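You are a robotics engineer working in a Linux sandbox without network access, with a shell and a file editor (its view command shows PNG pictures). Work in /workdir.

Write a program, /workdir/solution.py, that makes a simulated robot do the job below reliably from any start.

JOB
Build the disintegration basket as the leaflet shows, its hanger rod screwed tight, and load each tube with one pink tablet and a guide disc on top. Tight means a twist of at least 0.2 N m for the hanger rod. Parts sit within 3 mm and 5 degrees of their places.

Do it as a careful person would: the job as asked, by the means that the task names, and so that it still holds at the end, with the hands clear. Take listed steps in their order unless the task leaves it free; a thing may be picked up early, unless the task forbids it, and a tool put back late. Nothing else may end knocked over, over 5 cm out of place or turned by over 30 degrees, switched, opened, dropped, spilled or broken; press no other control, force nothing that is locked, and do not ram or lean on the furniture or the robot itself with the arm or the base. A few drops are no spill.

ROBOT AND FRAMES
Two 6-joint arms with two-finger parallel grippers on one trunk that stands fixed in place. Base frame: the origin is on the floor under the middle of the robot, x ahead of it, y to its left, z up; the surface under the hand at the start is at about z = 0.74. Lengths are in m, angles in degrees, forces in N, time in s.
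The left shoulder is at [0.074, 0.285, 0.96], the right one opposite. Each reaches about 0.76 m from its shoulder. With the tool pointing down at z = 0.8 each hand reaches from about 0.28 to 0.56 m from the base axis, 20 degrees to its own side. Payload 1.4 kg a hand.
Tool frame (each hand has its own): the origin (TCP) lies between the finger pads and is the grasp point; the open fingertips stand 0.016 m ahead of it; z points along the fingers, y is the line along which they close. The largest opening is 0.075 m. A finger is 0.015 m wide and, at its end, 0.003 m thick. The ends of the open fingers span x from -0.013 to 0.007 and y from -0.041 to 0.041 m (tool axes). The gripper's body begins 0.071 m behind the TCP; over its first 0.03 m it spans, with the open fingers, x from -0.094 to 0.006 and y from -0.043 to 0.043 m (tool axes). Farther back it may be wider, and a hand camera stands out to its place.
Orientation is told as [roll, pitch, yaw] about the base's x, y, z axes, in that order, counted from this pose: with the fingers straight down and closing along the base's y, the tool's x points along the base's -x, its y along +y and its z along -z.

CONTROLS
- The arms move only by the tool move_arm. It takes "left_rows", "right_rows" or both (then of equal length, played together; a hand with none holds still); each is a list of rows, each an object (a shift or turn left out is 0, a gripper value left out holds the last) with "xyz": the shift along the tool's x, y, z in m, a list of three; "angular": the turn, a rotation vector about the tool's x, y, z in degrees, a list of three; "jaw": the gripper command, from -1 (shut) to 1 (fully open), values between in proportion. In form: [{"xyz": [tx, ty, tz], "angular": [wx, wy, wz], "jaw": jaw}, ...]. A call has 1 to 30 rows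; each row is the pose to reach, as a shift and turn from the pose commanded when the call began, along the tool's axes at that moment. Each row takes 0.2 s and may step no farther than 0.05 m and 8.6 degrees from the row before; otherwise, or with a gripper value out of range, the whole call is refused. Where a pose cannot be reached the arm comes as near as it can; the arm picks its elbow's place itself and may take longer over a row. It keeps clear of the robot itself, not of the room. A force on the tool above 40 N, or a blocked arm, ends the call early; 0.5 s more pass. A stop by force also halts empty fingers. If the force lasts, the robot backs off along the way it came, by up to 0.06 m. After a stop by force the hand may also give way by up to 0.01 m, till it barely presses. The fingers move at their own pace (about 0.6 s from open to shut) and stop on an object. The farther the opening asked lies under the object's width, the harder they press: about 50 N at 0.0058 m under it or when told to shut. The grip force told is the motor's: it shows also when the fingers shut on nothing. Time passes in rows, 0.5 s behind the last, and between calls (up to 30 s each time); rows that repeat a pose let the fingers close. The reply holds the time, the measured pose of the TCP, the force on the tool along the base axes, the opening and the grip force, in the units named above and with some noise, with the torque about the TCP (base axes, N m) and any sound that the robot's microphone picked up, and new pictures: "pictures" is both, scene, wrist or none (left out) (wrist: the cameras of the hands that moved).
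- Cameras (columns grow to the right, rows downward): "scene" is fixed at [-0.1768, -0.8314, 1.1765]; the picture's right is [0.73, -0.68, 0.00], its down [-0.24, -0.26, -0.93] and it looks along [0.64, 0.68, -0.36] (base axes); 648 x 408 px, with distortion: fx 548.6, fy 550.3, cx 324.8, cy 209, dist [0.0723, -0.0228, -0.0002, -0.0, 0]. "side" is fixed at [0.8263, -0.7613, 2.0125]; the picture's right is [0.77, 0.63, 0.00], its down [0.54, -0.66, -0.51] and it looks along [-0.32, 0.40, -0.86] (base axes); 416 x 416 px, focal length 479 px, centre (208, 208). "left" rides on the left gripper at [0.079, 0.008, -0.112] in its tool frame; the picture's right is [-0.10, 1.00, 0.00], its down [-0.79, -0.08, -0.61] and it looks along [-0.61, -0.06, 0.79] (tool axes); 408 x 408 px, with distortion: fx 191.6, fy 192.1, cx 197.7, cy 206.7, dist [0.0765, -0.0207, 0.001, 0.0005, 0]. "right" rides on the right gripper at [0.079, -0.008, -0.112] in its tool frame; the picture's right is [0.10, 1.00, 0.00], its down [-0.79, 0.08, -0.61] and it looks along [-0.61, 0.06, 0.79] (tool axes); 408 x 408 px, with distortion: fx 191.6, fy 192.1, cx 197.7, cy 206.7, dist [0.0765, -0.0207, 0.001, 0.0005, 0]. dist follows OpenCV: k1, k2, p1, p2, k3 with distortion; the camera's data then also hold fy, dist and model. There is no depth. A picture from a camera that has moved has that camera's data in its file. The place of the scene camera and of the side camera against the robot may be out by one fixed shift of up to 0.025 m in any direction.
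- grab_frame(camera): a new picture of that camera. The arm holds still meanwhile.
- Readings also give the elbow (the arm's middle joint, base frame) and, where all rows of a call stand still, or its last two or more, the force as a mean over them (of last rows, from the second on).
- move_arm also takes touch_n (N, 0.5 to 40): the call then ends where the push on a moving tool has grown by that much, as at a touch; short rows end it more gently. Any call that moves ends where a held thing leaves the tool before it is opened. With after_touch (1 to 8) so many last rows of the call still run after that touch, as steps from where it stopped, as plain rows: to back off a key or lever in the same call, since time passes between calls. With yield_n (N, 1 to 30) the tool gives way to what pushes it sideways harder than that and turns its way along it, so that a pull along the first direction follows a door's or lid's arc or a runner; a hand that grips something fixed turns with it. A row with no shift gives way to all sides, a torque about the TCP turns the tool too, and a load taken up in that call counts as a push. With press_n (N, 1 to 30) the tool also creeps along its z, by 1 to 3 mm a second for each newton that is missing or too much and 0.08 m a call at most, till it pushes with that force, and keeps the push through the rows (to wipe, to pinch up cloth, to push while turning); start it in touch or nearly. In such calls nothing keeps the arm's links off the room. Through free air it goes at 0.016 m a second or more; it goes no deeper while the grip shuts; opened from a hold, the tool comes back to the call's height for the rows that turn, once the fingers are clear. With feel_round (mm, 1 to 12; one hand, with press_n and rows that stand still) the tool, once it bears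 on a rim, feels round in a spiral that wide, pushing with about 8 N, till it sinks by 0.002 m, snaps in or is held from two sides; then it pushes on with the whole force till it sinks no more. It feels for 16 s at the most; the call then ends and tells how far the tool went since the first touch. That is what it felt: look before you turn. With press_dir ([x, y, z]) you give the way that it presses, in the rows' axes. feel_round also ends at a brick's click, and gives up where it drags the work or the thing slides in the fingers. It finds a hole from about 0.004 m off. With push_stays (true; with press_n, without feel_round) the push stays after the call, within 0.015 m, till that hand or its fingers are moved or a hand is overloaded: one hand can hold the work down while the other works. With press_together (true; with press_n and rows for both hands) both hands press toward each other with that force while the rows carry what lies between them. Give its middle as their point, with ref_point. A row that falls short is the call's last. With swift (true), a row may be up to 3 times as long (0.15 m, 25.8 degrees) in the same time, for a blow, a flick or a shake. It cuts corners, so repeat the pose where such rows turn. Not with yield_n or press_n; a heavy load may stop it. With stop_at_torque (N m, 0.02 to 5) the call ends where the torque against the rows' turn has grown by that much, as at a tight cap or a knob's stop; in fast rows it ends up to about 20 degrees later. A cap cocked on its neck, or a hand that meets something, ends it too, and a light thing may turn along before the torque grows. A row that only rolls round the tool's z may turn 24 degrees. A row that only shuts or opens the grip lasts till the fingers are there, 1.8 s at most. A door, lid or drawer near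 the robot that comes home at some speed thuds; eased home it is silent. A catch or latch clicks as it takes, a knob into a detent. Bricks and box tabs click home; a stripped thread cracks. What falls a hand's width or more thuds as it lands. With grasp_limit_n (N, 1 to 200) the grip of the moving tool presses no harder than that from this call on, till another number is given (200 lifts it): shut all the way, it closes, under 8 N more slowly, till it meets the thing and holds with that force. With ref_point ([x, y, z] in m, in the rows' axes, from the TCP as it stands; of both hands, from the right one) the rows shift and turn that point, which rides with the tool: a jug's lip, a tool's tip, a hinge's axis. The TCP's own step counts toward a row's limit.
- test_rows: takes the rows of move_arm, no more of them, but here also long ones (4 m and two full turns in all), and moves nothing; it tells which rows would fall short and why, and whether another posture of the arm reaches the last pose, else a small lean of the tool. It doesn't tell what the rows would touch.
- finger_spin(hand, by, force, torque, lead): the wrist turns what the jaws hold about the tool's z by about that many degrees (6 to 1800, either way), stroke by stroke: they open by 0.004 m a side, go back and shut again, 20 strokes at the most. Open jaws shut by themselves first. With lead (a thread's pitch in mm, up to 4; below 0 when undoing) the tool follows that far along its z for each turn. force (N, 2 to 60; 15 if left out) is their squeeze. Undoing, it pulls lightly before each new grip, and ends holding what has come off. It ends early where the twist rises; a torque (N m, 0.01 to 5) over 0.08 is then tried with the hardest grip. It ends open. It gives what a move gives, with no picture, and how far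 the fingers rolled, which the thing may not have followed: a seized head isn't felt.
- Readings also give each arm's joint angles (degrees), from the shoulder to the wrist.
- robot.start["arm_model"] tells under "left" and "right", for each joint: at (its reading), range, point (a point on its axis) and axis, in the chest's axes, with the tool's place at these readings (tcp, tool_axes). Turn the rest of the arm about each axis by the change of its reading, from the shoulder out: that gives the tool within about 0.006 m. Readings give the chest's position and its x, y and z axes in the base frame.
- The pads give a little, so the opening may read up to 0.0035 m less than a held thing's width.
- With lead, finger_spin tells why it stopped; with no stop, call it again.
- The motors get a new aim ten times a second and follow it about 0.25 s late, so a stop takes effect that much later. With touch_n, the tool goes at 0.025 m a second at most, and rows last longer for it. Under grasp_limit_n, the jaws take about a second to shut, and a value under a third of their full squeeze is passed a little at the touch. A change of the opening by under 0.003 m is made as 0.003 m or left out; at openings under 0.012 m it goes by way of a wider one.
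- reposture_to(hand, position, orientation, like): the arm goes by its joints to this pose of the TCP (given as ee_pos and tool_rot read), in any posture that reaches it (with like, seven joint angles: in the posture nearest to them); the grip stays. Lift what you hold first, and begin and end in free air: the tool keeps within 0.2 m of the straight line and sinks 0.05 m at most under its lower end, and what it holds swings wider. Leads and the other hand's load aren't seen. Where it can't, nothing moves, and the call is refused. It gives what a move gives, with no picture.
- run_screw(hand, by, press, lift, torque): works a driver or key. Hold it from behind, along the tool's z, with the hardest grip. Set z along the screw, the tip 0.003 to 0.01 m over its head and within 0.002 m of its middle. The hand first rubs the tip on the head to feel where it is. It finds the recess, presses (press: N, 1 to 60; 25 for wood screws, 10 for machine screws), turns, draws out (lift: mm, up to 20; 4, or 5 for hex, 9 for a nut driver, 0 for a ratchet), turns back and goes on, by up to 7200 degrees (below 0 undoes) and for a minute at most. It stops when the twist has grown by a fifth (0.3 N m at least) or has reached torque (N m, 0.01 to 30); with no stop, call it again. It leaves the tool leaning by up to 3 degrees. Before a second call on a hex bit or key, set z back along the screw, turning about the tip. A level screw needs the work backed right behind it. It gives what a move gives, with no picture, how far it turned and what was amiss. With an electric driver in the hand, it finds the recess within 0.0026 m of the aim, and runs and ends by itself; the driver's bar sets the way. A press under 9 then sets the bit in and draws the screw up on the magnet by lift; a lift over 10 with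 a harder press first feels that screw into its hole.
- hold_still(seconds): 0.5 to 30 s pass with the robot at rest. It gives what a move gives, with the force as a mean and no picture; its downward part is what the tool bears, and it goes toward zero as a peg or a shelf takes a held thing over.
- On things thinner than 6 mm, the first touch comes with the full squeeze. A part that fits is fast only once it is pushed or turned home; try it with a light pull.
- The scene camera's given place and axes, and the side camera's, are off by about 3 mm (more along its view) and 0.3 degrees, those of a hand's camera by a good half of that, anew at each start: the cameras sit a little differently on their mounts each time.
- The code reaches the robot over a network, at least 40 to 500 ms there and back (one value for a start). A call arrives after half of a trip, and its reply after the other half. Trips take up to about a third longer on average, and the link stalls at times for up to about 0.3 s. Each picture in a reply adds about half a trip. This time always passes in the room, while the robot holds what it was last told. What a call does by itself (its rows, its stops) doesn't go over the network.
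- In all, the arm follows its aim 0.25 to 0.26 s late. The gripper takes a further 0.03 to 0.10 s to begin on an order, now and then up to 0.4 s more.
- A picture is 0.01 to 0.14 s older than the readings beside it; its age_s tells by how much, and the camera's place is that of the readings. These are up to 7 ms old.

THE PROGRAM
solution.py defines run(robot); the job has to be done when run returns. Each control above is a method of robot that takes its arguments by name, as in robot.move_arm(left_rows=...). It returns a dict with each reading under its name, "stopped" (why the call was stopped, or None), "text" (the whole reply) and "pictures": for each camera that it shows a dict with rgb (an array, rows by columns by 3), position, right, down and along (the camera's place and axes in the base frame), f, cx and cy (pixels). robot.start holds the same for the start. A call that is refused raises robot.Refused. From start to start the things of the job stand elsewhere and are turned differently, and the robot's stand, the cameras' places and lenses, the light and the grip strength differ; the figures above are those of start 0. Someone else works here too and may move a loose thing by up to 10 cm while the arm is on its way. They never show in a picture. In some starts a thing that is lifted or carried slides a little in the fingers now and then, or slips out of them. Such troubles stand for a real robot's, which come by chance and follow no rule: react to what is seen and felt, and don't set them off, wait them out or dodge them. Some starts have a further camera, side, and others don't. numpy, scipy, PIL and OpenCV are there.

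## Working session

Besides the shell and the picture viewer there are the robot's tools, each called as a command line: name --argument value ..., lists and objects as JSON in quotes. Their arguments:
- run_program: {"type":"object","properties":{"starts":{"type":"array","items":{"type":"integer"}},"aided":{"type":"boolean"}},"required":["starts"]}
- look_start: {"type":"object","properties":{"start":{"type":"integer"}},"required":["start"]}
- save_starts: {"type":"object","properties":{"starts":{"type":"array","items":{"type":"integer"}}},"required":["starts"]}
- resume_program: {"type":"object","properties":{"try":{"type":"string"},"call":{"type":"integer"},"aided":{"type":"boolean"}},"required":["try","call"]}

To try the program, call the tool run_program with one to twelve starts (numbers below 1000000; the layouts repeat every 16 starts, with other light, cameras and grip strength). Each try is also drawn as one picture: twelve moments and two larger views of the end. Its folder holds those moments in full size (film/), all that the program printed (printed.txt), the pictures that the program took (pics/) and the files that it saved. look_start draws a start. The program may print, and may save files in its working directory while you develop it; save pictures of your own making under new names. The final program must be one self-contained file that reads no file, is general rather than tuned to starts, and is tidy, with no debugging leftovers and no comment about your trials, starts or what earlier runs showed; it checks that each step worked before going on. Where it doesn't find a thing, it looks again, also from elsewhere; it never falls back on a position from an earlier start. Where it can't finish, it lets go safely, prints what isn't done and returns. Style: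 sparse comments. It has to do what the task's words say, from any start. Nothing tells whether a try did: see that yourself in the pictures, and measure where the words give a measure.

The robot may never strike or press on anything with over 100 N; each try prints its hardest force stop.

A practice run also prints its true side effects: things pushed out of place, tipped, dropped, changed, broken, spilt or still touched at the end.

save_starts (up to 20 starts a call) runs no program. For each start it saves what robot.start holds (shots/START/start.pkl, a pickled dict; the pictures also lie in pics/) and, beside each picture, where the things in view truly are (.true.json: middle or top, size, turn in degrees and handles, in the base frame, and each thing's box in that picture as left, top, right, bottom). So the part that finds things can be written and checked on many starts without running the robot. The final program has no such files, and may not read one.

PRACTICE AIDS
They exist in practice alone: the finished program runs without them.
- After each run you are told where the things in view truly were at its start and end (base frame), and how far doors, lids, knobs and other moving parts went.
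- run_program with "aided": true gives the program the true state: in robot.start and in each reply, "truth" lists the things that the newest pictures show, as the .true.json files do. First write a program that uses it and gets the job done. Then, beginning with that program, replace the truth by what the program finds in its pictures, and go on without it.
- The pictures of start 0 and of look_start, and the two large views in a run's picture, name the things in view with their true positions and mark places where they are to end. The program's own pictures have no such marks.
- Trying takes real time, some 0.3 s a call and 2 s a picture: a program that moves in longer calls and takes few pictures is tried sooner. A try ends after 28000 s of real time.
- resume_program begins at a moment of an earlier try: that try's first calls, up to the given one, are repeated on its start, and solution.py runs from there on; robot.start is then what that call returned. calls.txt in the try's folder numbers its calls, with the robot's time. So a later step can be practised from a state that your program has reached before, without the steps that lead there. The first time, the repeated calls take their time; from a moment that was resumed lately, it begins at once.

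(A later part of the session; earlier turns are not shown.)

```bash
cd /workdir; cat src/p3_arm.py src/p4_calib.py
```

```text
# ---------------------------------------------------------------- moving

RUN_UP = np.array([0.8, 0, 0, 0, 0.8, 0.8]) * DEG
SWING_PLAY = 0.3 * DEG


def straight(start, end, step=0.01):
    """Poses along a straight line, without its start."""
    move = untwist(inv(start) @ end)
    count = int(max(norm(move[:3]) / step, norm(move[3:]) / (170 * DEG * step))) + 1
    return start @ twist(move * np.linspace(0, 1, count + 1)[1:, None])


class Arm:
    """An arm whose true joint angles are its readings plus offsets that the camera finds."""

    def __init__(self, robot, side):
        self.robot, self.side = robot, side
        self.outward = 1 if side == 'left' else -1
        self.told_root = np.array(robot.start['chest position']) + [0.06, 0.3 * self.outward, 0]
        self.root, self.offset, self.mount = at(self.told_root), np.zeros(6), CAMERA_MOUNT[side]
        self.reading, self.slack = np.zeros(6), 0.
        self.take(robot.start)
        self.aim, self.lead = self.reading, np.zeros(3)
        self.hold, self.held = None, None
        self.bench_colour = np.ones(3, np.float32)

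    def take(self, reply):
        self.reply = reply
        roll, pitch, yaw = np.array(reply[self.side + '_tool_rot']) * DEG
        read = at(reply[self.side + '_ee_pos'] - self.told_root) @ rot(Z, yaw) @ rot(Y, pitch) @ rot(X, roll) @ DOWN
        before, self.reading = self.reading, inverse(read)
        if np.isnan(self.reading).any():
            self.reading[1:4] = np.array(reply[self.side + '_joint angles'])[[1, 3, 4]] * DEG
        self.slack = np.clip(self.slack + self.reading[0] - before[0], 0, SWING_PLAY)
        self.opening = reply[self.side + '_width']

    def to_true(self, reading):
        return reading + self.offset + sag(reading)

    def to_reading(self, q):
        return q - self.offset - sag(q - self.offset)

    @property
    def joints(self):
        return self.to_true(self.reading) - [self.slack, 0, 0, 0, 0, 0]

    @property
    def tool(self):
        return self.pose(self.joints)

    def pose(self, q):
        return self.root @ forward(q)

    def solve(self, T, margin=3 * DEG):
        """True joint angles for tool poses, NaN where out of reach."""
        q = inverse(inv(self.root) @ T)
        read = self.to_reading(q)
        fine = ((read > JOINT_LOW + margin) & (read < JOINT_HIGH - margin)).all(-1) & (read[..., 2] > ELBOW_BEND + margin)
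        return np.where(fine[..., None], q, np.nan)

    def reaches(self, T, margin=3 * DEG):
        return ~np.isnan(self.solve(T, margin)[..., 0])

    def station(self, swing, radius, height, lean):
        """The joint angles that hold the hand at this radius from the arm's root, swung inward by so many degrees."""
        foot = at(self.root[:3, 3] * [1, 1, 0]) @ rot(Z, -self.outward * swing * DEG)
        return self.solve(foot @ shift(radius, 0, height) @ facing(0, lean * DEG))

    def play(self, aims, opening=None, pace=0.04, look=False, **options):
        """Runs through joint aims, at least one row each. A stop is left in self.stopped."""
        path = [self.aim]
        for q in aims:
            fine = forward(np.linspace(path[-1], q, 13))
            steps = untwist(inv(fine[:-1]) @ fine[1:])
            count = int(12 * max(norm(steps[:, :3]).max() / pace, norm(steps[:, 3:]).max() / (190 * DEG * pace))) + 1
            path += list(np.linspace(path[-1], q, count + 1)[1:])
        jaw = {} if opening is None else {'jaw': float(np.clip(2 * opening / MAX_OPENING - 1, -1, 1))}
        for first in range(1, len(path), 20):
            part = np.array(path[first:first + 20])
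            moves = untwist(inv(forward(self.aim)) @ forward(part))
            rows = [{'xyz': m[:3].tolist(), 'angular': (m[3:] / DEG).tolist(), **jaw} for m in moves]
            if look and first + 20 >= len(path):
                options['pictures'] = 'wrist'
            self.take(self.robot.move_arm(**{self.side + '_rows': rows}, **options))
            self.stopped = self.reply['stopped'] or next((key for key in self.reply if 'out of reach' in key), None)
            self.aim = self.reading if self.stopped else part[-1]
            if self.stopped:
                break

    def look(self):
        pictures = self.reply.get('pictures') or {}
        if self.side not in pictures:
            pictures = self.robot.grab_frame(camera=self.side)['pictures']
        return View(self, pictures[self.side])

    def travel(self, waypoints, **options):
        """Goes through true joint angles. The joints that bear no weight end from one side, so that their play lies alike."""
        *aims, goal = self.to_reading(np.array(waypoints))
        self.play(aims + [goal + RUN_UP] * 2 + [goal + RUN_UP / 2, goal, goal], **options)
        self.slack = 0.
        self.lead = -self.miss(self.pose(self.to_true(self.aim)))

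    @property
    def load(self):
        """Balls round what the hand holds, in the tool's frame."""
        return np.pad(carry(self.hold, self.held.kind.balls[:, :3]), ((0, 0), (0, 1))) if self.held else np.zeros((0, 4))

    def miss(self, tool):
        """How far the foot of what the hand holds, or else the TCP, is from where this tool pose has it."""
        point = self.hold @ shift(z=self.held.kind.bottom) if self.held else np.eye(4)
        return ((self.tool - tool) @ point)[:3, 3]

    def creep(self, tool, touching=False, pace=0.012, **options):
        """Goes straight to a near pose, aiming ahead by what friction and load held back in the last free moves."""
        path = self.to_reading(self.solve(straight(self.pose(self.to_true(self.aim)), at(self.lead) @ tool), -2 * DEG))
        if np.isnan(path).any():
            raise Setback('out of reach')
        self.play([*path, path[-1]], pace=pace, **options)
        print('   creep', 'T' if touching else '', self.miss(tool) * 1e3, 'lead', self.lead * 1e3, 'rot', untwist(self.tool @ inv(tool))[3:] / DEG, round(self.slack / DEG, 2), self.stopped or '')  #D
        if self.stopped:
            raise Setback(f'the {self.side} arm was stopped: {self.stopped}')
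        if not touching:
            self.lead = np.clip(self.lead - self.miss(tool), -0.014, 0.014)

    def settle(self, tool, within=0.5 * MM, over=1 * MM, tries=7):
        """Repeats a move until it is met. Friction makes small rises futile, so being a little low is left."""
        for _ in range(tries):
            before = self.miss(tool)
            if norm(before[:2]) < within and before[2] < over:
                return
            self.creep(tool)
            after = self.miss(tool)
            self.lead[2] += min(after[2], 0)
            if norm((after - before)[:2]) < 0.3 * norm(before[:2]):
                self.lead[:2] -= 0.3 * MM * unit(after[:2])

    def descend(self, tool, heights):
        for height in heights:
            self.creep(shift(z=height) @ tool)

    def jaws(self, opening, rows=3, **options):
        self.play([self.aim] * rows, opening, **options)


# ---------------------------------------------------------------- the stand and the arms' calibration

def match_plate(image, cell, hole_radius, scale=1.):
    """Best match of a white plate with six holes in a plan view: score, row, column and turn."""
    half = int(0.058 * scale / cell)
    x, y = np.mgrid[-half:half + 1, -half:half + 1] * cell / scale
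    best = (-1, 0, 0, 0)
    for turn in np.arange(-30, 30, 6) * DEG:
        template = np.hypot(x, y) < PLATE_R
        for hole in carry(rot(Z, turn), HOLES):
            template &= np.hypot(x - hole[0], y - hole[1]) > hole_radius
        scores = cv2.matchTemplate(image, template.astype(np.float32), cv2.TM_CCOEFF_NORMED)
        _, score, _, (column, row) = cv2.minMaxLoc(scores)
        best = max(best, (score, row + half, column + half, turn))
    return best


def spot_base(view):
    """Finds the lower plate on its teal stand in a picture whose pose may be several degrees out."""
    teal = is_teal(view.rgb) & (view.open_sky > 0)
    count, _, stats, centres = cv2.connectedComponentsWithStats(teal.astype(np.uint8))
    if count < 2 or stats[1:, 4].max() < 200:
        return None
    middle = view.at_height(centres[1 + stats[1:, 4].argmax()], PLATE_Z - 0.01)
    steps = np.arange(-0.12, 0.12, 0.002)
    image = view.plan(view.rgb[..., 0], middle[0] + steps, middle[1] + steps, PLATE_Z)[0]
    (score, row, column, turn), scale = max((match_plate(image, 0.002, 13.5 * MM, s), s) for s in (0.84, 0.92, 1, 1.09, 1.19))
    if score < 0.55:
        return None
    place = view.eye + ([middle[0] + steps[row], middle[1] + steps[column], PLATE_Z] - view.eye) / scale
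    rough = Fit([view], base_shape, at(place) @ rot(Z, turn), slack(20, 20, 5, 5), (4, 3, 2))
    fits = [Fit([view], base_shape, rough.pose @ rot(Z, k * 60 * DEG), slack(20, 20, 8, 8), (2, 1.5)) for k in (-1, 0, 1)]
    best = max(fits, key=lambda fit: fit.count)
    return best if best.quality > 0.6 and best.count > 110 else None


class Calibration:
    """The errors of both arms and the pose of the base, from sightings of the base."""

    # per arm: pose of the root, joint offsets, pose of the camera on its mount
    PRIOR = np.r_[slack(8, 3, 0.5, 0.01), np.array([0.6, 0.5, 0.5, 2.5, 1.5, 3]) * DEG, slack(1.5, 1.5, 0.2, 0.2)]
    WOBBLE = np.diag(slack(0.3, 0.3, 0.08, 0.08)) ** 2

    def __init__(self, arms):
        self.arms, self.sightings = arms, []
        self.x = None

    @staticmethod
    def base_pose(x):
        return shift(x[0], x[1], PLATE_Z) @ rot(Z, x[2])

    @property
    def base(self):
        return self.base_pose(self.x)

    def add(self, view, fit):
        turn = bearing(fit.pose[:3, 0])
        if self.x is None:
            self.x = np.r_[fit.place[:2], wrap(turn, np.pi), np.zeros(36)]
        seen, spread = inv(view.pose) @ fit.pose, fit.spread
        if abs(wrap(turn - self.x[2])) > np.pi / 2:
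            half_turn = np.array([-1, -1, 1] * 2)
            seen, spread = seen @ rot(Z, np.pi), spread * np.outer(half_turn, half_turn)
        self.sightings.append((self.arms.index(view.arm), view.reading, seen, inv(np.linalg.cholesky(spread + self.WOBBLE))))

    def errors(self, x):
        e = x[3:].reshape(2, 18) * self.PRIOR
        roots = at([arm.told_root for arm in self.arms]) @ twist(e[:, :6])
        return roots, e[:, 6:12], np.array([CAMERA_MOUNT[arm.side] for arm in self.arms]) @ twist(e[:, 12:])

    def solve(self):
        which, readings, seen, whiten = map(np.array, zip(*self.sightings))

        def misses(x):
            roots, offsets, mounts = self.errors(x)
            cameras = roots[which] @ forward(readings + sag(readings) + offsets[which]) @ mounts[which]
            miss = np.einsum('nij,nj->ni', whiten, untwist(inv(cameras @ seen) @ self.base_pose(x)))
            return np.r_[(miss / (1 + (norm(miss)[:, None] / 5) ** 2) ** 0.3).ravel(), x[3:]]

        result = least_squares(misses, self.x, x_scale=[0.005, 0.005, 0.01] + [1] * 36, max_nfev=60)
        self.x, self.misses = result.x, result.fun[:6 * len(which)].reshape(-1, 6)
        for arm, *errors in zip(self.arms, *self.errors(self.x)):
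            arm.root, arm.offset, arm.mount = errors
```

```bash
cd /workdir; cat src/p5_find.py src/p6_plan.py
```

```text
# ---------------------------------------------------------------- finding things

def balance_colours(views, base):
    """Takes the colour of the bench round the stand as each camera's grey."""
    u, v = grid(np.arange(-0.1, 0.12, 0.01), np.arange(-0.4, 0.4, 0.01))
    points = carry(base, np.c_[u, v, 0 * u + TABLE - PLATE_Z])
    for arm in {view.arm for view in views}:
        own = [view for view in views if view.arm is arm]
        colours = np.vstack([sample(view.rgb, view.pixel(points))[view.shows(points)] for view in own])
        dull = np.ptp(colours, axis=1) < 0.35 * colours.max(1)
        arm.bench_colour = np.median(colours[dull], 0)
    for view in views:
        for channel in ('colour', 'grey', 'green', 'pink'):
            vars(view).pop(channel, None)


def ring_of(inner, outer, cell):
    half = int(outer / cell)
    radius = np.hypot(*np.mgrid[-half:half + 1, -half:half + 1]) * cell
    return ((radius >= inner) & (radius <= outer)).astype(np.float32)


class Plan:
    """Plan views of a part of the bench, fused from several pictures."""

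    CELL = 2 * MM

    def __init__(self, views, frame, near, far, half_width):
        self.views, self.frame = views, frame @ shift(near, -half_width, -frame[2, 3])
        self.shape = int((far - near) / self.CELL), int(2 * half_width / self.CELL)
        self.middle, self.pixels = frame[:3, 3], {}

    def point(self, row, column, z):
        return (self.frame @ shift(row * self.CELL, column * self.CELL, z))[..., :3, 3]

    def cell(self, points):
        return carry(inv(self.frame), np.atleast_2d(points))[..., :2] / self.CELL

    def fuse(self, channel, z):
        """The median of the pictures at a height, of a channel or a function of the view; NaN where none shows it."""
        if z not in self.pixels:
            cells = np.dstack([*np.indices(self.shape) * self.CELL, np.full(self.shape, z)])
            points = carry(self.frame, cells).astype(np.float32)
            self.pixels[z] = []
            for view in self.views:
                uv = view.pixel(points).astype(np.float32)
                shown = (sample(view.open_sky, uv, cv2.INTER_NEAREST) > 0) & (norm(points - view.eye) < 0.66)
                self.pixels[z].append((uv, shown))
        images = [channel(view) if callable(channel) else getattr(view, channel) for view in self.views]
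        stack = np.array([np.where(shown, sample(image, uv), np.nan) for image, (uv, shown) in zip(images, self.pixels[z])])
        stack.sort(0)
        count = (~np.isnan(stack)).sum(0, keepdims=True)
        return sum(np.take_along_axis(stack, k, 0)[0] for k in (np.maximum(count - 1, 0) // 2, count // 2)) / 2

    def peaks(self, score, least, apart):
        score = np.nan_to_num(score, nan=-9)
        rows, columns = np.nonzero((score == ndimage.maximum_filter(score, int(2 * apart / self.CELL) + 1)) & (score > least))
        return sorted(zip(score[rows, columns], rows, columns), reverse=True)

    def rectangles(self, image, length, width, turns, most=1, band=0.012):
        """Poses on the bench where a rectangle stands out most above its border."""
        half = int((np.hypot(length, width) / 2 + band) / self.CELL)
        u, v = np.mgrid[-half:half + 1, -half:half + 1] * self.CELL
        scores = []
        for turn in turns:
            along, across = u * np.cos(turn) + v * np.sin(turn), v * np.cos(turn) - u * np.sin(turn)
            out = np.maximum(abs(along) - length / 2, abs(across) - width / 2)
            inside, border = (out < 0) & (out > -2 * band), (out > 0) & (out < band)
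            scores.append(cv2.filter2D(image, -1, np.float32(inside / inside.sum() - border / border.sum())))
        scores = np.array(scores)
        return [at(self.point(row, column, TABLE)) @ rot(Z, bearing(self.frame[:3, 0]) + turns[scores[:, row, column].argmax()])
                for _, row, column in self.peaks(scores.max(0), 0.03, 0.03)[:most]]

    def patches(self, mask, least):
        """Rectangles (pose, length, width) round the parts of a mask that are wider than least, the largest first."""
        mask = cv2.morphologyEx(mask.astype(np.uint8), cv2.MORPH_OPEN, ring_of(0, least / 2, self.CELL).astype(np.uint8))
        contours = cv2.findContours(mask, cv2.RETR_EXTERNAL, cv2.CHAIN_APPROX_NONE)[0]
        for contour in sorted(contours, key=cv2.contourArea, reverse=True):
            (row, column), size, turn = cv2.minAreaRect(contour[..., ::-1].copy())
            yield (at(self.point(row, column, TABLE)) @ rot(Z, bearing(self.frame[:3, 0]) + turn * DEG),
                   *(np.array(size) + 1) * self.CELL)

    def mean_over(self, image, inner, outer):
        """The mean over a ring round each cell."""
        ring = ring_of(inner, outer, self.CELL)
        return cv2.filter2D(image, -1, ring / ring.sum())


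def lying(place, direction):
    return at(place) @ rot(Z, direction) @ rot(Y, np.pi / 2)


def best_views(views, place, most=6):
    return sorted((view for view in views if view.shows(place)[0]), key=lambda view: norm(view.eye - place))[:most]


def distinct(fits, least, apart):
    """The good fits, best first, without those that repeat a better one."""
    kept = []
    for fit in sorted(fits, key=lambda fit: -fit.quality):
        if fit.quality > least and all(norm((fit.place - other.place)[:2]) > apart for other in kept):
            kept.append(fit)
    return kept


def find_tubes(plan):
    layers = [np.nan_to_num(plan.fuse('green', TABLE + z)) for z in (0.013, 0.04, 0.066)]
    upright = np.minimum.reduce([plan.mean_over(layer, 0, 9 * MM) for layer in layers])
    top = np.nan_to_num(plan.fuse('grey', TABLE + TUBE_LEN), nan=1)
    rim = plan.mean_over(top, 10.5 * MM, 13.5 * MM) - np.maximum(plan.mean_over(top, 5 * MM, 8 * MM), plan.mean_over(top, 16 * MM, 19 * MM))
    peaks = plan.peaks(upright, 0.018, 0.015)[:20] + plan.peaks(rim * (upright > 0.02), 0.04, 0.015)[:10]
    guesses = [(at(plan.point(row, column, TABLE + TUBE_LEN / 2 + 2 * MM)), slack(15, 4, 0.5, 0.01)) for _, row, column in peaks]
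    low = plan.mean_over(layers[0], 0, 7 * MM)
    turns = np.arange(0, 180, 10) * DEG

    def moved(along, across, turn):
        row, column = carry(rot(Z, turn), np.array([[along, across, 0]]))[0, :2] / plan.CELL
        return cv2.warpAffine(low, np.array([[1, 0, -column], [0, 1, -row]]), low.shape[::-1])

    flat = np.array([np.minimum.reduce([moved(along, 0, turn) for along in (-0.029, -0.01, 0.01, 0.029)])
                     - sum(np.maximum(moved(0, across, turn), 0) for across in (-0.024, 0.024)) / 2 for turn in turns])
    for _, row, column in plan.peaks(flat.max(0), 0.018, 0.02)[:12]:
        direction = bearing(plan.frame[:3, 0]) + turns[flat[:, row, column].argmax()]
        guesses.append((lying(plan.point(row, column, TABLE + TUBE_R), direction), np.array([2, 10, 10, 140, 30, 0.1]) * MM))
    fits = [Fit(best_views(plan.views, guess[:3, 3]), tube_shape, guess, room, (6, 4, 3, 2, 1.5))
            for guess, room in guesses if best_views(plan.views, guess[:3, 3])]
    return distinct(fits, 0.2, 0.024)


def find_tablets(plan):
    pink = np.fmax.reduce([plan.fuse('pink', TABLE + z) for z in (0.004, 0.011, 0.018)])
    pink = np.nan_to_num(pink)
    score = plan.mean_over(pink, 0, 4 * MM) - plan.mean_over(np.maximum(pink, 0), 14 * MM, 18 * MM)
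    fits = []
    for _, row, column in plan.peaks(score, 0.1, 0.008)[:20]:
        place = plan.point(row, column, TABLE + 0.006)
        if best_views(plan.views, place):
            fits.append(Fit(best_views(plan.views, place), tablet_shape, at(place), slack(10, 6, 1, 0.01), (5, 3, 2, 1.5)))
    return distinct(fits, 0.2, 0.008)


def find_discs(plan):
    fits = []
    for z in (TABLE + 0.0235, TABLE + DISC_THICK):
        grey = np.nan_to_num(plan.fuse('grey', z), nan=1)
        brightest = cv2.dilate(plan.mean_over(grey, 0, 3 * MM), ring_of(20 * MM, 23 * MM, plan.CELL).astype(np.uint8))
        for _, row, column in plan.peaks(plan.mean_over(grey, 0, 9 * MM) - brightest, 0.15, 0.012)[:14]:
            place = plan.point(row, column, z - DISC_THICK / 2)
            if best_views(plan.views, place):
                fits.append(Fit(best_views(plan.views, place), disc_shape, at(place), slack(6, 1.5, 0.5, 0.01), (3, 2, 1.5)))
    return distinct(fits, 0.2, 0.018)


def find_lid(plan):
    fits = []
    grey = np.nan_to_num(plan.fuse('grey', TABLE + LID_THICK), nan=1)
    for _ in range(3):
        _, row, column, turn = match_plate(grey, plan.CELL, 11 * MM)
        guess = at(plan.point(row, column, TABLE + LID_THICK)) @ rot(Z, bearing(plan.frame[:3, 0]) + turn)
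        grey = cv2.circle(grey.copy(), (column, row), int(PLATE_R / plan.CELL), 1., -1)
        if best_views(plan.views, guess[:3, 3]):
            fits.append(Fit(best_views(plan.views, guess[:3, 3]), lid_shape, guess, slack(6, 2, 1, 6)))
    return distinct(fits, 0.2, 0.05)


def find_disc_rack(plan, discs):
    """The dark rack under the row of discs."""
    dark = -np.clip(np.nan_to_num(plan.fuse('grey', TABLE + 0.004), nan=1), 0.5, 1.05)
    guesses = plan.rectangles(dark, *DISC_RACK[:2], np.arange(0, 180, 3) * DEG, 3)
    if len(discs) > 1:
        a, b = max(itertools.combinations(discs, 2), key=lambda pair: norm(pair[0] - pair[1]))
        guesses += [at([*(a + b)[:2] / 2, TABLE]) @ rot(Z, bearing(a - b)) @ shift(y=side * RAIL_OFFSET) for side in (-1, 1)]
    fits = [Fit(best_views(plan.views, guess[:3, 3]), box_shape(DISC_RACK), guess @ shift(z=DISC_RACK[2] / 2), slack(4, 1, 0.1, 3), (3, 2, 1.5))
            for guess in guesses if best_views(plan.views, guess[:3, 3])]
    best = max(fits, key=lambda fit: fit.quality + 0.1 * sum(norm(disc - fit.place) < 0.13 for disc in discs), default=None)
    return best and at([*best.place[:2], TABLE]) @ rot(Z, bearing(best.pose[:3, 0]))


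def find_leaflet_foot(plan):
    """The middle of the leaflet's lower edge, with x pointing behind it."""
    grey = np.clip(np.nan_to_num(plan.fuse('grey', TABLE + 0.003), nan=1), 0.9, 1.5)
    grey[:int(plan.cell(plan.middle)[0, 0] + 0.06 / plan.CELL)] = 1
    u, v = np.mgrid[-110:111, -110:111] * plan.CELL
    best = (0, 0, 0, 0)
    for turn in np.arange(-30, 30.1, 1.5) * DEG:
        behind, along = u * np.cos(turn) + v * np.sin(turn), v * np.cos(turn) - u * np.sin(turn)
        step = np.sign(behind) * (abs(behind) < 0.012) * (abs(along) < 0.21)
        _, score, _, (column, row) = cv2.minMaxLoc(cv2.filter2D(grey, -1, np.float32(step / abs(step).sum())))
        best = max(best, (score, row, column, turn))
    return at(plan.point(best[1], best[2], TABLE)) @ rot(Z, bearing(plan.frame[:3, 0]) + best[3]) if best[0] > 0.06 else None


def find_holder(plan):
    top = np.nan_to_num(plan.fuse('grey', TABLE + HOLDER[2]), nan=1)
    foot = np.nan_to_num(plan.fuse('grey', TABLE + 0.004), nan=1)
    grey = np.clip(np.maximum(top, foot), 0.5, 1.1)
    block = plan.mean_over(grey, 0.05, 0.065) - plan.mean_over(grey, 0, 0.026)
    hole = np.minimum(plan.mean_over(top, 0.011, 0.02), 0.85) - plan.mean_over(top, 0, 0.005)
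    fits = []
    for _, row, column in plan.peaks(np.minimum(hole, 0.4 * block) + 0.2 * hole, 0.02, 0.015)[:8]:
        guess = at(plan.point(row, column, TABLE + HOLDER[2] / 2))
        views = best_views(plan.views, guess[:3, 3], 5)
        fits += [Fit(views, box_shape(HOLDER), guess @ rot(Z, turn), slack(4, 1, 0.1, 10), (3, 2, 1.5))
                 for turn in np.arange(0, 90, 15) * DEG if views]
    return distinct(fits, 0.2, 0.05)


# ---------------------------------------------------------------- what stands on the bench

class Solid:
    """A box about its middle, or a cylinder along its z."""

    def __init__(self, pose, size, is_round=False):
        self.pose, self.half, self.is_round = pose, np.array(size) / 2, is_round

    def distance(self, points):
        local = abs((points - self.pose[:3, 3]) @ self.pose[:3, :3])
        x, y, z = local[..., 0] - self.half[0], local[..., 1] - self.half[1], local[..., 2] - self.half[2]
        if self.is_round:
            x, y = np.hypot(local[..., 0], local[..., 1]) - self.half[0], -1.
        outside = np.sqrt(np.maximum(x, 0) ** 2 + np.maximum(y, 0) ** 2 + np.maximum(z, 0) ** 2)
        return outside + np.minimum(np.maximum(np.maximum(x, y), z), 0)


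def block(foot, length, width, height):
    return Solid(foot @ shift(z=height / 2), (length, width, height))


def post(foot, radius, height):
    return Solid(foot @ shift(z=height / 2), (2 * radius, 2 * radius, height), True)


def clearance(solids, tools, balls, far=0.03):
    """For each tool pose, the smallest gap (up to far) between balls that ride on it and the bench or the solids."""
    points = carry(tools, balls[:, :3])
    gap = np.minimum((points[..., 2] - balls[:, 3]).min(-1) - TABLE, far)
    for group in np.array_split(np.argsort(balls[:, 2]), min(4, len(balls))):
        middle = balls[group, :3].mean(0)
        bound = (norm(balls[group, :3] - middle) + balls[group, 3]).max()
        middles = carry(tools, middle[None])[..., 0, :]
        for solid in solids:
            near = solid.distance(middles) < bound + gap
            if near.any():
                gap[near] = np.minimum(gap[near], (solid.distance(points[near][:, group]) - balls[group, 3]).min(-1))
    return gap


def grip(lean, height, ahead=0., deep=9 * MM):
    """The tool in a thing's frame: the point (ahead, deep) of the fingers lies on the thing's axis at this height."""
    return shift(z=height) @ facing(0, lean * DEG) @ shift(-ahead, 0, -deep)


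def tip_grip(lean, lowest):
    """A grip with the lowest corner of the fingers at a given height, and near the thing's axis."""
    tool = grip(lean, 0, np.clip(lean / 6, -5.5, 5.5) * MM, 13.5 * MM)
    return shift(z=lowest - carry(tool, FINGER)[:, 2].min()) @ tool


class Kind:
    """A kind of part: its cylinders (radius, bottom, top), how it looks, and the grips that suit it, each with a cost."""

    def __init__(self, name, parts, width, shape, grips, spins=24, reversible=True, lift=0.035):
        self.name, self.parts, self.width, self.shape, self.lift = name, parts, width, shape, lift
        self.bottom = min(low for _, low, _ in parts)
        self.grips, self.grip_costs = map(np.array, zip(*grips))
        self.turns = rot(Z, np.arange(spins) * 2 * np.pi / spins)
        if reversible:
            self.turns = np.vstack([self.turns, rot(X, np.pi) @ self.turns])
        rings = [circle((0, 0, z), radius, 8 + 10 * (radius > 0.02), np.zeros(3))[0] for radius, low, high in parts
                 for z in np.linspace(low, high, int((high - low) / 0.02) + 2)]
        self.balls = np.pad(np.vstack(rings), ((0, 0), (0, 1)))

    def solids(self, pose):
        return [post(pose @ shift(z=low), radius, high - low) for radius, low, high in self.parts]


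LEANS = range(0, 61, 5)
TUBE = Kind('tube', [(TUBE_R, -TUBE_LEN / 2, TUBE_LEN / 2)], 2 * TUBE_R, tube_shape,
            [(grip(lean, TUBE_LEN / 2 - depth * MM), cost) for lean in range(-70, 76, 5)
             for depth, cost in ((2, 1.5), (12, 0), (26, 0.3)) if lean > 0 or lean % 10 == 0], spins=36)
LID = Kind('top plate', [(PLATE_R, -LID_THICK, 0), (HUB_R, 0, HUB_HEIGHT)], 2 * HUB_R, lid_shape,
           [(rot(Z, spin * DEG) @ tip_grip(lean, 2.5 * MM), 0) for lean in LEANS for spin in range(0, 60, 10)],
           spins=6, reversible=False)
ROD = Kind('rod', [(ROD_R, -ROD_LEN, KNOB_HEIGHT + BUTTON_HEIGHT), (KNOB_R, 0, KNOB_HEIGHT)], 2 * KNOB_R, rod_shape,
           [(grip(lean, 9 * MM), 0) for lean in LEANS], spins=36, reversible=False, lift=0.05)
TABLET = Kind('tablet', [(TABLET_R, -TABLET_THICK / 2, TABLET_THICK / 2)], 2 * TABLET_R, tablet_shape,
              [(tip_grip(lean, -1.7 * MM), 0) for lean in LEANS] + [(grip(lean, 0, 3 * MM, 14 * MM), 1) for lean in range(-80, -10, 10)],
              spins=36)
DISC = Kind('disc', [(DISC_R, -DISC_THICK / 2, DISC_THICK / 2)], 2 * DISC_R, disc_shape,
            [(tip_grip(lean, -1 * MM), 0) for lean in LEANS] + [(grip(lean, 0, 0, 12 * MM), 1) for lean in range(-80, -10, 10)],
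            spins=36)


class Thing:
    def __init__(self, kind, pose):
        self.kind, self.pose = kind, pose
        self.failures = 0

    @property
    def place(self):
        return self.pose[:3, 3]

    @property
    def solids(self):
        return self.kind.solids(self.pose)


def furniture(plan, base, discs, taken):
    """The stand, the racks, the leaflet and other blocks on the bench."""
    foot = base @ shift(z=TABLE - PLATE_Z)
    solids = [block(foot, 0.14, 0.14, 0.012), block(foot, 0.112, 0.112, 0.019), post(foot, PLATE_R, PLATE_Z - TABLE),
              post(base, 0.004, 0.016)]
    for pose, length, width in itertools.islice(plan.patches(plan.fuse(lambda view: np.float32(is_blue(view.colour)), TABLE + 0.008) > 0.5, 0.04), 1):
        solids += [block(pose, length, width, 0.008), block(pose, length - 0.045, width - 0.045, 0.015)]
    rack = find_disc_rack(plan, discs)
    if rack is not None:
        rail = RAIL_OFFSET * np.sign(sum(np.sign((disc - rack[:3, 3]) @ rack[:3, 1]) for disc in discs) + 0.5)
        solids += [block(rack, *DISC_RACK), block(rack @ shift(y=rail), DISC_RACK[0], 0.017, 0.014),
                   block(rack @ shift(y=-rail), DISC_RACK[0], 0.012, 0.014)]
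    leaflet = find_leaflet_foot(plan)
    if leaflet is not None:
        solids.append(block(leaflet @ rot(Y, 28 * DEG) @ shift(0.1, 0, -0.01), 0.2, 0.45, 0.32))
    places = plan.point(*np.indices(plan.shape), TABLE)
    dark = cv2.morphologyEx(np.uint8(plan.fuse('grey', TABLE + 0.004) < 0.76), cv2.MORPH_CLOSE, np.ones((7, 7))) > 0
    dark &= (np.minimum.reduce([solid.distance(places) for solid in solids]) > 0.03) & (abs(carry(inv(foot), places)[..., 0]) < 0.19)
    blocks = [block(pose, length, width, 0.1) for pose, length, width in plan.patches(dark, 0.04) if max(length, width) > 0.11]
    solids += [solid for solid in blocks if all(solid.distance(place) > 0 for place in taken)]
    return solids


# ---------------------------------------------------------------- planning

TRUNK = block(shift(-0.02, 0, 0), 0.32, 0.44, 1.4)


class Goal:
    """Where a thing is to be taken or let go; the hand comes straight down to it from rise above."""

    def __init__(self, kind, pose, solids, rise, gape):
        self.kind, self.pose, self.solids, self.rise, self.gape = kind, pose, solids, rise, gape
        self.tables = {}

    def judge(self, arm, tools):
        """The cost of each tool pose: infinite where it is out of reach or something is in the way."""
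        costs = np.full(len(tools), np.inf)
        q, q_above = arm.solve(tools), arm.solve(shift(z=self.rise) @ tools)
        which = np.flatnonzero(~np.isnan(q + q_above).any(-1))
        hand = hand_balls(self.kind.width + self.gape)
        solids = self.solids + [TRUNK]
        which = which[clearance(solids + self.kind.solids(self.pose), tools[which], hand, 0.001) > 0.5 * MM]
        lifts = shift(z=np.r_[0.006, np.arange(0.025, self.rise + 0.015, 0.025)])
        gap = clearance(solids, lifts[:, None] @ tools[which], hand, 0.012).min(0)
        body_gap = clearance(solids, lifts[:, None] @ tools[which], PALM, 0.025).min(0)
        q, straightest = q[which], np.minimum(q, q_above)[which, 2] - ELBOW_BEND
        eye = (tools[which] @ arm.mount)[:, :3, 3] - self.pose[:3, 3]
        cost = (0.008 / np.maximum(gap, 1e-4) + 0.02 / np.maximum(body_gap, 1e-4) + (20 * DEG / straightest) ** 1.5
                + (abs(q[:, 4:]) / [1.3, 1.7]).sum(1) ** 2 + 2 * np.maximum(0.5 - unit(eye)[:, 2], 0) / 0.3)
        costs[which] = np.where((gap > 1 * MM) & (body_gap > 4 * MM), cost, np.inf)
        return costs

    def options(self, arm, grips):
        """For each grip, the lowest cost and the tool pose that has it."""
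        tools = self.pose @ self.kind.turns[None] @ grips[:, None]
        costs = self.judge(arm, tools.reshape(-1, 4, 4)).reshape(tools.shape[:2])
        return costs.min(1), tools[np.arange(len(grips)), costs.argmin(1)]

    def table(self, arm):
        if arm not in self.tables:
            self.tables[arm] = self.options(arm, self.kind.grips)
        return self.tables[arm]


def best_leg(arms, start, end):
    """The best way to carry a thing from one goal to another in one grip."""
    legs = []
    for arm in arms:
        (there, picks), (back, places) = start.table(arm), end.table(arm)
        costs = there + back + start.kind.grip_costs
        k = costs.argmin()
        legs.append(SimpleNamespace(cost=costs[k], arm=arm, pick=picks[k], place=places[k], end=end))
    return min(legs, key=lambda leg: leg.cost)


def first_leg(arms, start, end, rests):
    """The first leg of the cheapest journey, which may set the thing down once or twice to take it anew."""
    best = best_leg(arms, start, end)
    cost, stop_cost = best.cost, 6
    if cost > 14:
        firsts = [leg for leg in (best_leg(arms, start, rest) for rest in rests()) if leg.cost < np.inf]
        lasts = [(best_leg(arms, rest, end).cost, rest) for rest in rests()]
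        for leg in firsts:
            onward = min(last + (0 if rest is leg.end else stop_cost + best_leg(arms, leg.end, rest).cost)
                         for last, rest in lasts)
            if leg.cost + stop_cost + onward < cost:
                best, cost = leg, leg.cost + stop_cost + onward
    return best if cost < np.inf else None


def free_spots(arms, solids, base, count=4):
    """Open places on the bench in easy reach of an arm."""
    u, v = grid(np.arange(-0.18, 0.1, 0.015), np.arange(-0.45, 0.45, 0.015))
    places = carry(base, np.c_[u, v, 0 * u + TABLE - PLATE_Z])
    room = np.minimum.reduce([solid.distance(places) for solid in solids + [TRUNK]])
    reach = np.array([norm((places - arm.root[:3, 3])[:, :2]) for arm in arms])
    merit = np.minimum(room, 0.08) - 0.4 * np.maximum(abs(reach - 0.38).min(0) - 0.05, 0) - 0.03 * reach.max(0)
    spots = []
    for k in np.argsort(-merit):
        if len(spots) < count and room[k] > 0.03 and all(norm(places[k] - spot) > 0.09 for spot in spots):
            spots.append(places[k])
    return spots


def rests_for(kind, spots, solids):
    """Ways to set a thing down for a new grip."""
    height = -kind.bottom
    poses = [at(spot) @ shift(z=height + drop) for spot in spots for drop in ((0, 0.009) if height < 0.006 else (0,))]
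    if kind is TUBE:
        poses += [lying(spot + [0, 0, TUBE_R], turn * DEG) for spot in spots for turn in range(0, 180, 30)]
    return [Goal(kind, pose, solids, kind.lift, 0.01) for pose in poses if kind is not ROD
            and min(solid.distance(carry(pose, kind.balls[:, :3])).min() for solid in solids) > 0.012]
```

```bash
cd /workdir; cat src/p7_job.py src/p8_hand.py src/dev.py src/x_1.py; cat off.py
```

```text
# ---------------------------------------------------------------- the workplace

PARK = (-30, 0.2, 1.0, 0)
SURVEY = [(-15, 0.26, 0.98, 0), (12, 0.26, 0.98, 0), (42, 0.26, 0.98, 0),
          (45, 0.44, 0.98, 15), (28, 0.44, 0.98, 15), (10, 0.44, 0.98, 15), (-10, 0.44, 0.98, 15)]
FOREARM_BALLS = np.array([[0, 0, -z, 0.04] for z in (0, 0.05, 0.1)])


class Workplace:
    """The arms, and what they have seen of the bench."""

    def __init__(self, robot):
        self.robot = robot
        self.arms = [Arm(robot, side) for side in ('left', 'right')]
        self.active = None
        self.base = None
        self.fixed, self.loose, self.fitted = [], [], []

    def solids(self, but=None):
        return self.fixed + [solid for thing in self.loose + self.fitted if thing is not but for solid in thing.solids]

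    def other_hand(self, arm):
        return post(at(self.arms[arm is self.arms[0]].tool[:3, 3] - [0, 0, 0.03]), 0.11, 0.4)

    def room(self, arm, joints, solids, opening):
        frames = [arm.root @ frame for frame in link_frames(joints)]
        riding = np.vstack([hand_balls(opening), arm.load])
        return np.minimum(clearance(solids, frames[3], riding), clearance(solids, frames[1], FOREARM_BALLS))

    def go(self, arm, goal, opening=None, look=False):
        """Takes the arm to these joint angles by the shortest of a few ways that is clear."""
        if np.isnan(goal).any():
            raise Setback('out of reach')
        if self.active not in (None, arm):
            self.park()
        self.active = arm
        solids = self.solids() + [TRUNK, self.other_hand(arm)]
        width = max(arm.opening, opening or 0)

        def raised(q):
            above = arm.solve(shift(z=np.array([0.03, 0.06, 0.1])) @ arm.pose(q))
            back = [[q - [0, angle, 0, 0, 0, 0]] for angle in (0.1, 0.2, 0.35, 0.55)]
            return [[]] + [[p] for p in above if not np.isnan(p).any()] + back

        ways = [np.array([arm.joints] + up + down + [goal]) for up in raised(arm.joints) for down in raised(goal)]
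        best = None
        for way in sorted(ways, key=lambda way: norm(np.diff(forward(way)[:, :3, 3], axis=0)).sum() + 0.02 * len(way)):
            joints = np.vstack([np.linspace(a, b, int(abs(a - b).max() / 0.025) + 2) for a, b in zip(way, way[1:])])
            gap = self.room(arm, joints, solids, width)
            gone = np.r_[0, np.cumsum(norm(np.diff(forward(joints)[:, :3, 3], axis=0)))]
            wanted = np.minimum(0.025, np.minimum(gap[0] + 0.2 * gone, gap[-1] + 0.2 * (gone[-1] - gone)) - 0.002)
            shortfall = (wanted - gap).max()
            if best is None or shortfall < best[0]:
                best = shortfall, way
            if shortfall <= 0:
                break
        print('  go', arm.side, len(best[1]), round(best[0], 4), (arm.pose(goal)[:3, 3] * 1e3).round(), (goal / DEG).round())  #D
        if best[0] > 0.015:
            raise Setback('no clear way')
        arm.travel(best[1][1:], opening=opening, look=look)
        if arm.stopped:
            raise Setback(f'the {arm.side} arm was stopped: {arm.stopped}')
        return arm.look() if look else None

    def park(self):
        arm, self.active = self.active, None
        self.go(arm, arm.station(*PARK))
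        self.active = None

    def survey(self):
        views = []
        for arm in self.arms:
            views += [self.go(arm, arm.station(*station), 0, look=True) for station in SURVEY]
        return views

    def calibration_poses(self, arm, view, base, count=6):
        """Postures of wide variety, well above the bench, from which the camera sees the base."""
        random = np.random.default_rng(0)
        places = base[:3, 3] + random.uniform([-0.25, -0.2, 0.14], [0.03, 0.2, 0.3], (40000, 3))
        yaw, lean, roll = random.uniform([-2.5, -1, -0.6], [2.5, 0.6, 0.6], (40000, 3)).T
        tools = at(places) @ rot(Z, yaw) @ rot(Y, lean) @ rot(X, roll) @ DOWN
        q = arm.solve(tools, 6 * DEG)
        seen = carry(inv(tools @ arm.mount), base[None, :3, 3])[:, 0]
        uv = view.image_of(seen) - view.centre
        good = (abs(q[:, 0]) < 1.2) & (norm(seen) < 0.34) & (abs(uv - [0, -105]) < [120, 45]).all(1)
        q, tools = q[good], tools[good]
        behind = block(base @ shift(x=0.28), 0.4, 2, 1)
        q = q[clearance([block(base, 2, 2, 0.12), behind, TRUNK, self.other_hand(arm)], tools, hand_balls(0)[::3]) > 0.01]
        chosen = [arm.joints]
        for _ in range(count if len(q) else 0):
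            chosen.append(q[norm((q[:, None] - chosen) * [3, 2, 2, 1, 1, 0.6]).min(1).argmax()])
        return sorted(chosen[1:], key=lambda q: q[5])

    def calibrate(self, views):
        """Finds the base and the errors of the arms. Returns the views with those taken on the way."""
        calibration = Calibration(self.arms)

        def add(view):
            fit = spot_base(view)
            if fit:
                calibration.add(view, fit)
            return view

        for view in views:
            add(view)
        if not calibration.sightings:
            raise Setback('the lower plate was not found')
        calibration.solve()
        base = calibration.base
        self.fixed = [block(base @ shift(z=-0.02), 0.6, 1.4, 0.13), block(base @ shift(x=0.34), 0.3, 0.7, 0.22)]
        for arm in self.arms[::-1]:
            own = next(view for view in views if view.arm is arm)
            for q in self.calibration_poses(arm, own, base):
                with suppress(Setback):
                    views.append(add(self.go(arm, q, look=True)))
        calibration.solve()
        print('calibration', len(calibration.sightings), norm(calibration.misses).round(1), calibration.x[:3], [a.offset / DEG for a in self.arms])  #D
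        self.calibration = calibration  #D
        self.base = calibration.base
        for view in views:
            view.update()
        balance_colours(views, self.base)
        return views

    def on_support(self, pose, kind, reach=0.008):
        """The pose moved up or down, if it is not far, until the thing rests on the bench or the furniture."""
        drops = np.arange(-reach, reach, 0.25 * MM)
        free = clearance(self.fixed, shift(z=drops) @ pose, kind.balls * [0.7, 0.7, 1, 1] if abs(pose[2, 2]) > 0.9 else kind.balls) > 0
        return shift(z=drops[free.argmax()]) @ pose if free.any() and not free[0] else pose

    def take_stock(self, views):
        plan = Plan(views, self.base, -0.27, 0.36, 0.64)
        tubes, discs, lids = find_tubes(plan), find_discs(plan), find_lid(plan)
        holders = [fit for fit in find_holder(plan) if norm((fit.place - self.base[:3, 3])[:2]) < 0.45]
        tubes, discs, lid, holder = tubes[:6], discs[:6], lids[0], holders[0]
        taken = [fit.place for fit in tubes + discs + [lid, holder]]
        self.fixed = furniture(plan, self.base, [fit.place for fit in discs], taken) + [Solid(holder.pose, HOLDER)]
        tablets = [fit for fit in find_tablets(plan) if min(solid.distance(fit.place) for solid in self.fixed) > -0.002][:6]
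        self.loose = [Thing(kind, self.on_support(fit.pose, kind))
                      for kind, fits in ((TUBE, tubes), (LID, [lid]), (TABLET, tablets), (DISC, discs)) for fit in fits]
        self.loose.append(Thing(ROD, at([*holder.place[:2], TABLE + 0.004 + ROD_LEN])))
        for name, fits in (('tubes', tubes), ('discs', discs), ('lid', lids), ('holder', holders), ('tablets', tablets)):  #D
            print(name, [(round(f.quality, 2), *(f.place * 1e3).round().astype(int).tolist()) for f in fits])  #D


# ---------------------------------------------------------------- taking and setting down

GAPE = 10 * MM
GRIP_FORCE = 25


def is_upright(pose):
    return abs(pose[2, 2]) > 0.9


def turned_like(pose, model):
    """The pose, spun about its own z to lie as near as it can to the model."""
    return pose @ rot(Z, bearing((inv(pose) @ model)[:3, 0]))


class Hands(Workplace):
    def sight(self, thing, views, across=4):
        """Measures a thing that rests on the bench anew."""
        level = inv(thing.pose) @ at(thing.place)
        spin = 4 if thing.kind is LID or not is_upright(thing.pose) else 0.01
        fit = Fit(views, thing.kind.shape, thing.pose, slack_about(level, slack(across, 1, 0.3, spin)), (6, 4, 3, 2, 1.5))
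        print('  sight', thing.kind.name, round(fit.quality, 2), fit.count, (fit.place - thing.place) * 1e3)  #D
        if fit.quality < 0.3:
            raise Setback(f'the {thing.kind.name} is not where it was')
        thing.pose = fit.pose

    def pick(self, thing, leg):
        arm, kind = leg.arm, thing.kind
        grasp = inv(thing.pose) @ leg.pick
        self.robot.tag = 'hover'  #D
        views = [self.go(arm, arm.solve(shift(z=kind.lift) @ leg.pick), kind.width + GAPE, look=True)]
        self.sight(thing, views)
        tool = self.on_support(thing.pose, kind) @ grasp
        arm.descend(tool, (0.024, 0.014, 0.006))
        arm.settle(shift(z=0.006) @ tool, 1.2 * MM, 2 * MM, 3)
        arm.creep(shift(z=0.002) @ tool)
        arm.creep(tool, touching=True)
        self.robot.tag = 'at'  #D
        views.append(arm.look())
        self.sight(thing, views, 2)
        arm.jaws(0, 6, grasp_limit_n=GRIP_FORCE)
        print('  width', arm.opening, arm.reply[arm.side + '_finger_force'])  #D
        hold = inv(arm.tool) @ thing.pose
        hold = shift(y=-hold[1, 3]) @ hold
        if not self.grips(arm, kind):
            arm.jaws(kind.width + GAPE)
            arm.creep(shift(z=kind.lift + 0.005) @ tool)
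            raise Setback(f'the {kind.name} was missed')
        self.loose.remove(thing)
        arm.held, arm.hold = thing, hold
        arm.creep(shift(z=kind.lift + 0.005) @ tool)

    @staticmethod
    def grips(arm, kind):
        return -4.5 * MM < arm.opening - kind.width < 2 * MM

    def see_load(self, arm, view):
        """Measures how the thing lies in the fingers."""
        kind = arm.held.kind
        if not self.grips(arm, kind):
            raise Setback(f'the {kind.name} slipped out')
        room = slack_about(inv(arm.hold) @ shift(z=0.01), np.r_[np.array([1, 0.5, 1]) * MM, np.array([0.7, 3, 0.7]) * DEG])
        fit = Fit([view], kind.shape, view.tool @ arm.hold, room)
        hold = inv(view.tool) @ fit.pose
        print('  load', round(fit.quality, 2), fit.count, (hold - arm.hold)[:3, 3] * 1e3, untwist(hold @ inv(arm.hold))[3:] / DEG)  #D
        arm.hold = hold

    def let_go(self, arm, gape, rise=0.035):
        thing, tool = arm.held, arm.tool
        thing.pose = tool @ arm.hold
        arm.jaws(thing.kind.width + gape, 4)
        arm.held = None
        arm.creep(shift(z=rise) @ tool)
        return thing

    def bring(self, leg, see_seat, entry, margin=4 * MM):
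        """Carries the held thing to just over its seat, which it enters at this height over its final place.
        Returns the tool pose that puts it home."""
        arm, end = leg.arm, leg.end
        turns = end.pose @ end.kind.turns
        pose = min(turns, key=lambda turn: norm(untwist(inv(turn) @ leg.place @ arm.hold)[3:]))
        if end.kind is not LID:
            pose = turned_like(pose, leg.place @ arm.hold)
        self.robot.tag = 'gate'  #D
        view = self.go(arm, arm.solve(shift(z=end.rise) @ pose @ inv(arm.hold), 0), look=True)
        over = shift(z=entry + margin)
        for attempt in range(5):
            self.see_load(arm, view)
            tool = see_seat(view) @ pose @ inv(arm.hold)
            if attempt and norm(arm.miss(over @ tool)[:2]) < 0.6 * MM:
                break
            if not attempt:
                arm.descend(over @ tool, [h for h in (0.05, 0.02, 0.008, 0.003) if h < end.rise - entry - margin - 0.002])
            arm.creep(over @ tool)
            arm.settle(over @ tool)
            self.robot.tag = 'low'  #D
            view = arm.look()
        return tool


# ================================================================ development only
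import pickle as _pickle, time as _time, traceback as _tb
np.set_printoptions(precision=2, suppress=True, linewidth=200)
_print = print


def print(*a, **k):
    if 'file' in k: return _print(*a, **k)
    with open('dbg.txt', 'a') as f: _print(*a, file=f, **k)


class Logged:
    def __init__(s, robot):
        s._r = robot; s.start = robot.start; s.Refused = robot.Refused; s.log = [('start', {}, robot.start)]; s.tag = ''

    def __getattr__(s, name):
        def call(**kw):
            rep = getattr(s._r, name)(**kw)
            s.log.append((name, dict(kw, tag=s.tag), dict(rep)))
            return rep
        return call

    def save(s, **extra):
        _pickle.dump(dict(log=s.log, **extra), open('log.pkl', 'wb'))


def dump(w, name='state.pkl'):
    st = dict(arms=[{k: v for k, v in vars(a).items() if k not in ('reply', 'robot')} for a in w.arms], base=w.base, active=w.active and w.active.side,
              fixed=[vars(s) for s in w.fixed], loose=[(t.kind.name, t.pose) for t in w.loose], fitted=[(t.kind.name, t.pose) for t in w.fitted], call=len(w.robot.log) - 1)
    _pickle.dump(st, open(name, 'wb')); print('DUMP', name, st['call'])


def run(robot):
    robot = Logged(robot)
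    w = Hands(robot)
    try:
        for arm in w.arms:
            arm.travel([arm.station(*PARK)], opening=0)
        views = w.calibrate(w.survey())
        w.take_stock(views)
        dump(w, 's0.pkl')
        done = []
        def see_base(v):
            f = Fit([v], lambda e: base_shape(e, HOLES[[j for j in range(6) if j not in done]]), w.base, slack(2, 2, .3, .3))
            print('  base', round(f.quality, 2), f.count, (f.place - w.base[:3, 3]) * 1e3, untwist(f.pose @ inv(w.base))[3:] / DEG, round(v.arm.slack / DEG, 2))
            return f.pose @ inv(w.base)
        for k in (4, 5, 3, 2, 1, 0):
            print('TUBE', k)
            end = Goal(TUBE, w.base @ at(HOLES[k]) @ shift(z=TUBE_LEN / 2 - POCKET_DEPTH), w.solids(), .09, .006)
            legs = [(best_leg(w.arms, Goal(TUBE, t.pose, w.solids(t), TUBE.lift, .01), end), t) for t in w.loose if t.kind is TUBE]
            leg, t = min(legs, key=lambda l: l[0].cost); arm = leg.arm
            w.pick(t, leg)
            tool = w.bring(leg, see_base, POCKET_DEPTH)
            for h in (.006, .002, -.002):
                arm.creep(shift(z=h) @ tool, touching=True)
            robot.tag = 'in'; arm.look()
            w.let_go(arm, .006); t.pose = end.pose; w.fitted.append(t); done.append(k)
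        dump(w, 's1.pkl')
        t = next(t for t in w.loose if t.kind is LID)
        L = w.base @ shift(z=TUBE_LEN - POCKET_DEPTH - RECESS_DEPTH + LID_THICK)
        end = Goal(LID, L, w.solids(), .025, .01)
        leg = best_leg(w.arms, Goal(LID, t.pose, w.solids(t), LID.lift, .01), end); arm = leg.arm
        w.pick(t, leg)
        tool = w.bring(leg, see_base, RECESS_DEPTH)
        for h in (.004, .002, 0, -.002, -.004):
            arm.creep(shift(z=h) @ tool, touching=True)
        robot.tag = 'in'; arm.look()
        w.let_go(arm, .01); robot.tag = 'out'; v = arm.look()
        f = Fit([v], lid_shape, t.pose, slack(2, 3, 2, 2)); print('lid', f.quality, untwist(inv(L) @ f.pose) * 1e3)
        w.fitted.append(t)
        dump(w, 's2.pkl')
    except Exception:
        _tb.print_exc(file=__import__('sys').stdout)
    robot.save()
import glob,sys,os,json
exec(''.join(open(f).read() for f in sorted(glob.glob('/workdir/src/p[0-9]*.py'))+['/workdir/src/dev.py']));print=_print
def load(run):
    d=_pickle.load(open(glob.glob(f'/workdir/runs/{run}/log.pkl')[-1],'rb'));L=d['log']
    class R: start=L[0][2]
    arms=[Arm(R,s) for s in('left','right')];V=[]
    for i,(name,kw,rep) in enumerate(L):
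        for a in arms:
            if a.side+'_width' in rep: a.take(rep)
            if i and a.side in (rep.get('pictures') or {}):
                v=View(a,rep['pictures'][a.side]);v.tag=kw.get('tag');v.i=i;v.rep=rep;V.append(v)
    return arms,V,d
def truth(d):
    T={}
    for name,kw,rep in d['log']:
        for t in rep.get('truth',[]): T[(t['name'],tuple(np.round(t['centre'],2)))]=t
    return list(T.values())
def save(f,im): cv2.imwrite(f,np.clip(im,0,255).astype(np.uint8)[...,::-1] if im.ndim==3 else np.clip(im,0,255).astype(np.uint8))
def tile(ims,cols):
    ims=list(ims)+[ims[0]*0]*(-len(ims)%cols)
    return np.vstack([np.hstack(ims[k:k+cols]) for k in range(0,len(ims),cols)])
def calibrated(run):
    arms,V,d=load(run);C=Calibration(arms)
    for v in V:
        f=spot_base(v)
        if f:C.add(v,f)
    C.solve()
    for v in V:v.update()
    return arms,V,d,C
def lay(k):
    """calibrated survey of layout k; truth in my frame"""
    run=f'00[67]_start{k+16}';arms,V,d=load(run);c=_pickle.load(open('/workdir/v/cal16.pkl','rb'))[k];C=Calibration(arms);C.x=c['x']
    for arm,*e in zip(arms,*C.errors(C.x)): arm.root,arm.offset,arm.mount=e
    for v in V:v.update()
    g=inv(_pickle.load(open('/workdir/v/gauge.pkl','rb'))[run])
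    T=[dict(t,p=carry(g,np.array([t['centre']]))[0]) for t in c['truth']]
    return arms,V,C,T
_lay=lay
def lay(k):
    arms,V,C,T=_lay(k)
    balance_colours(V,C.base)
    return arms,V,C,T
```

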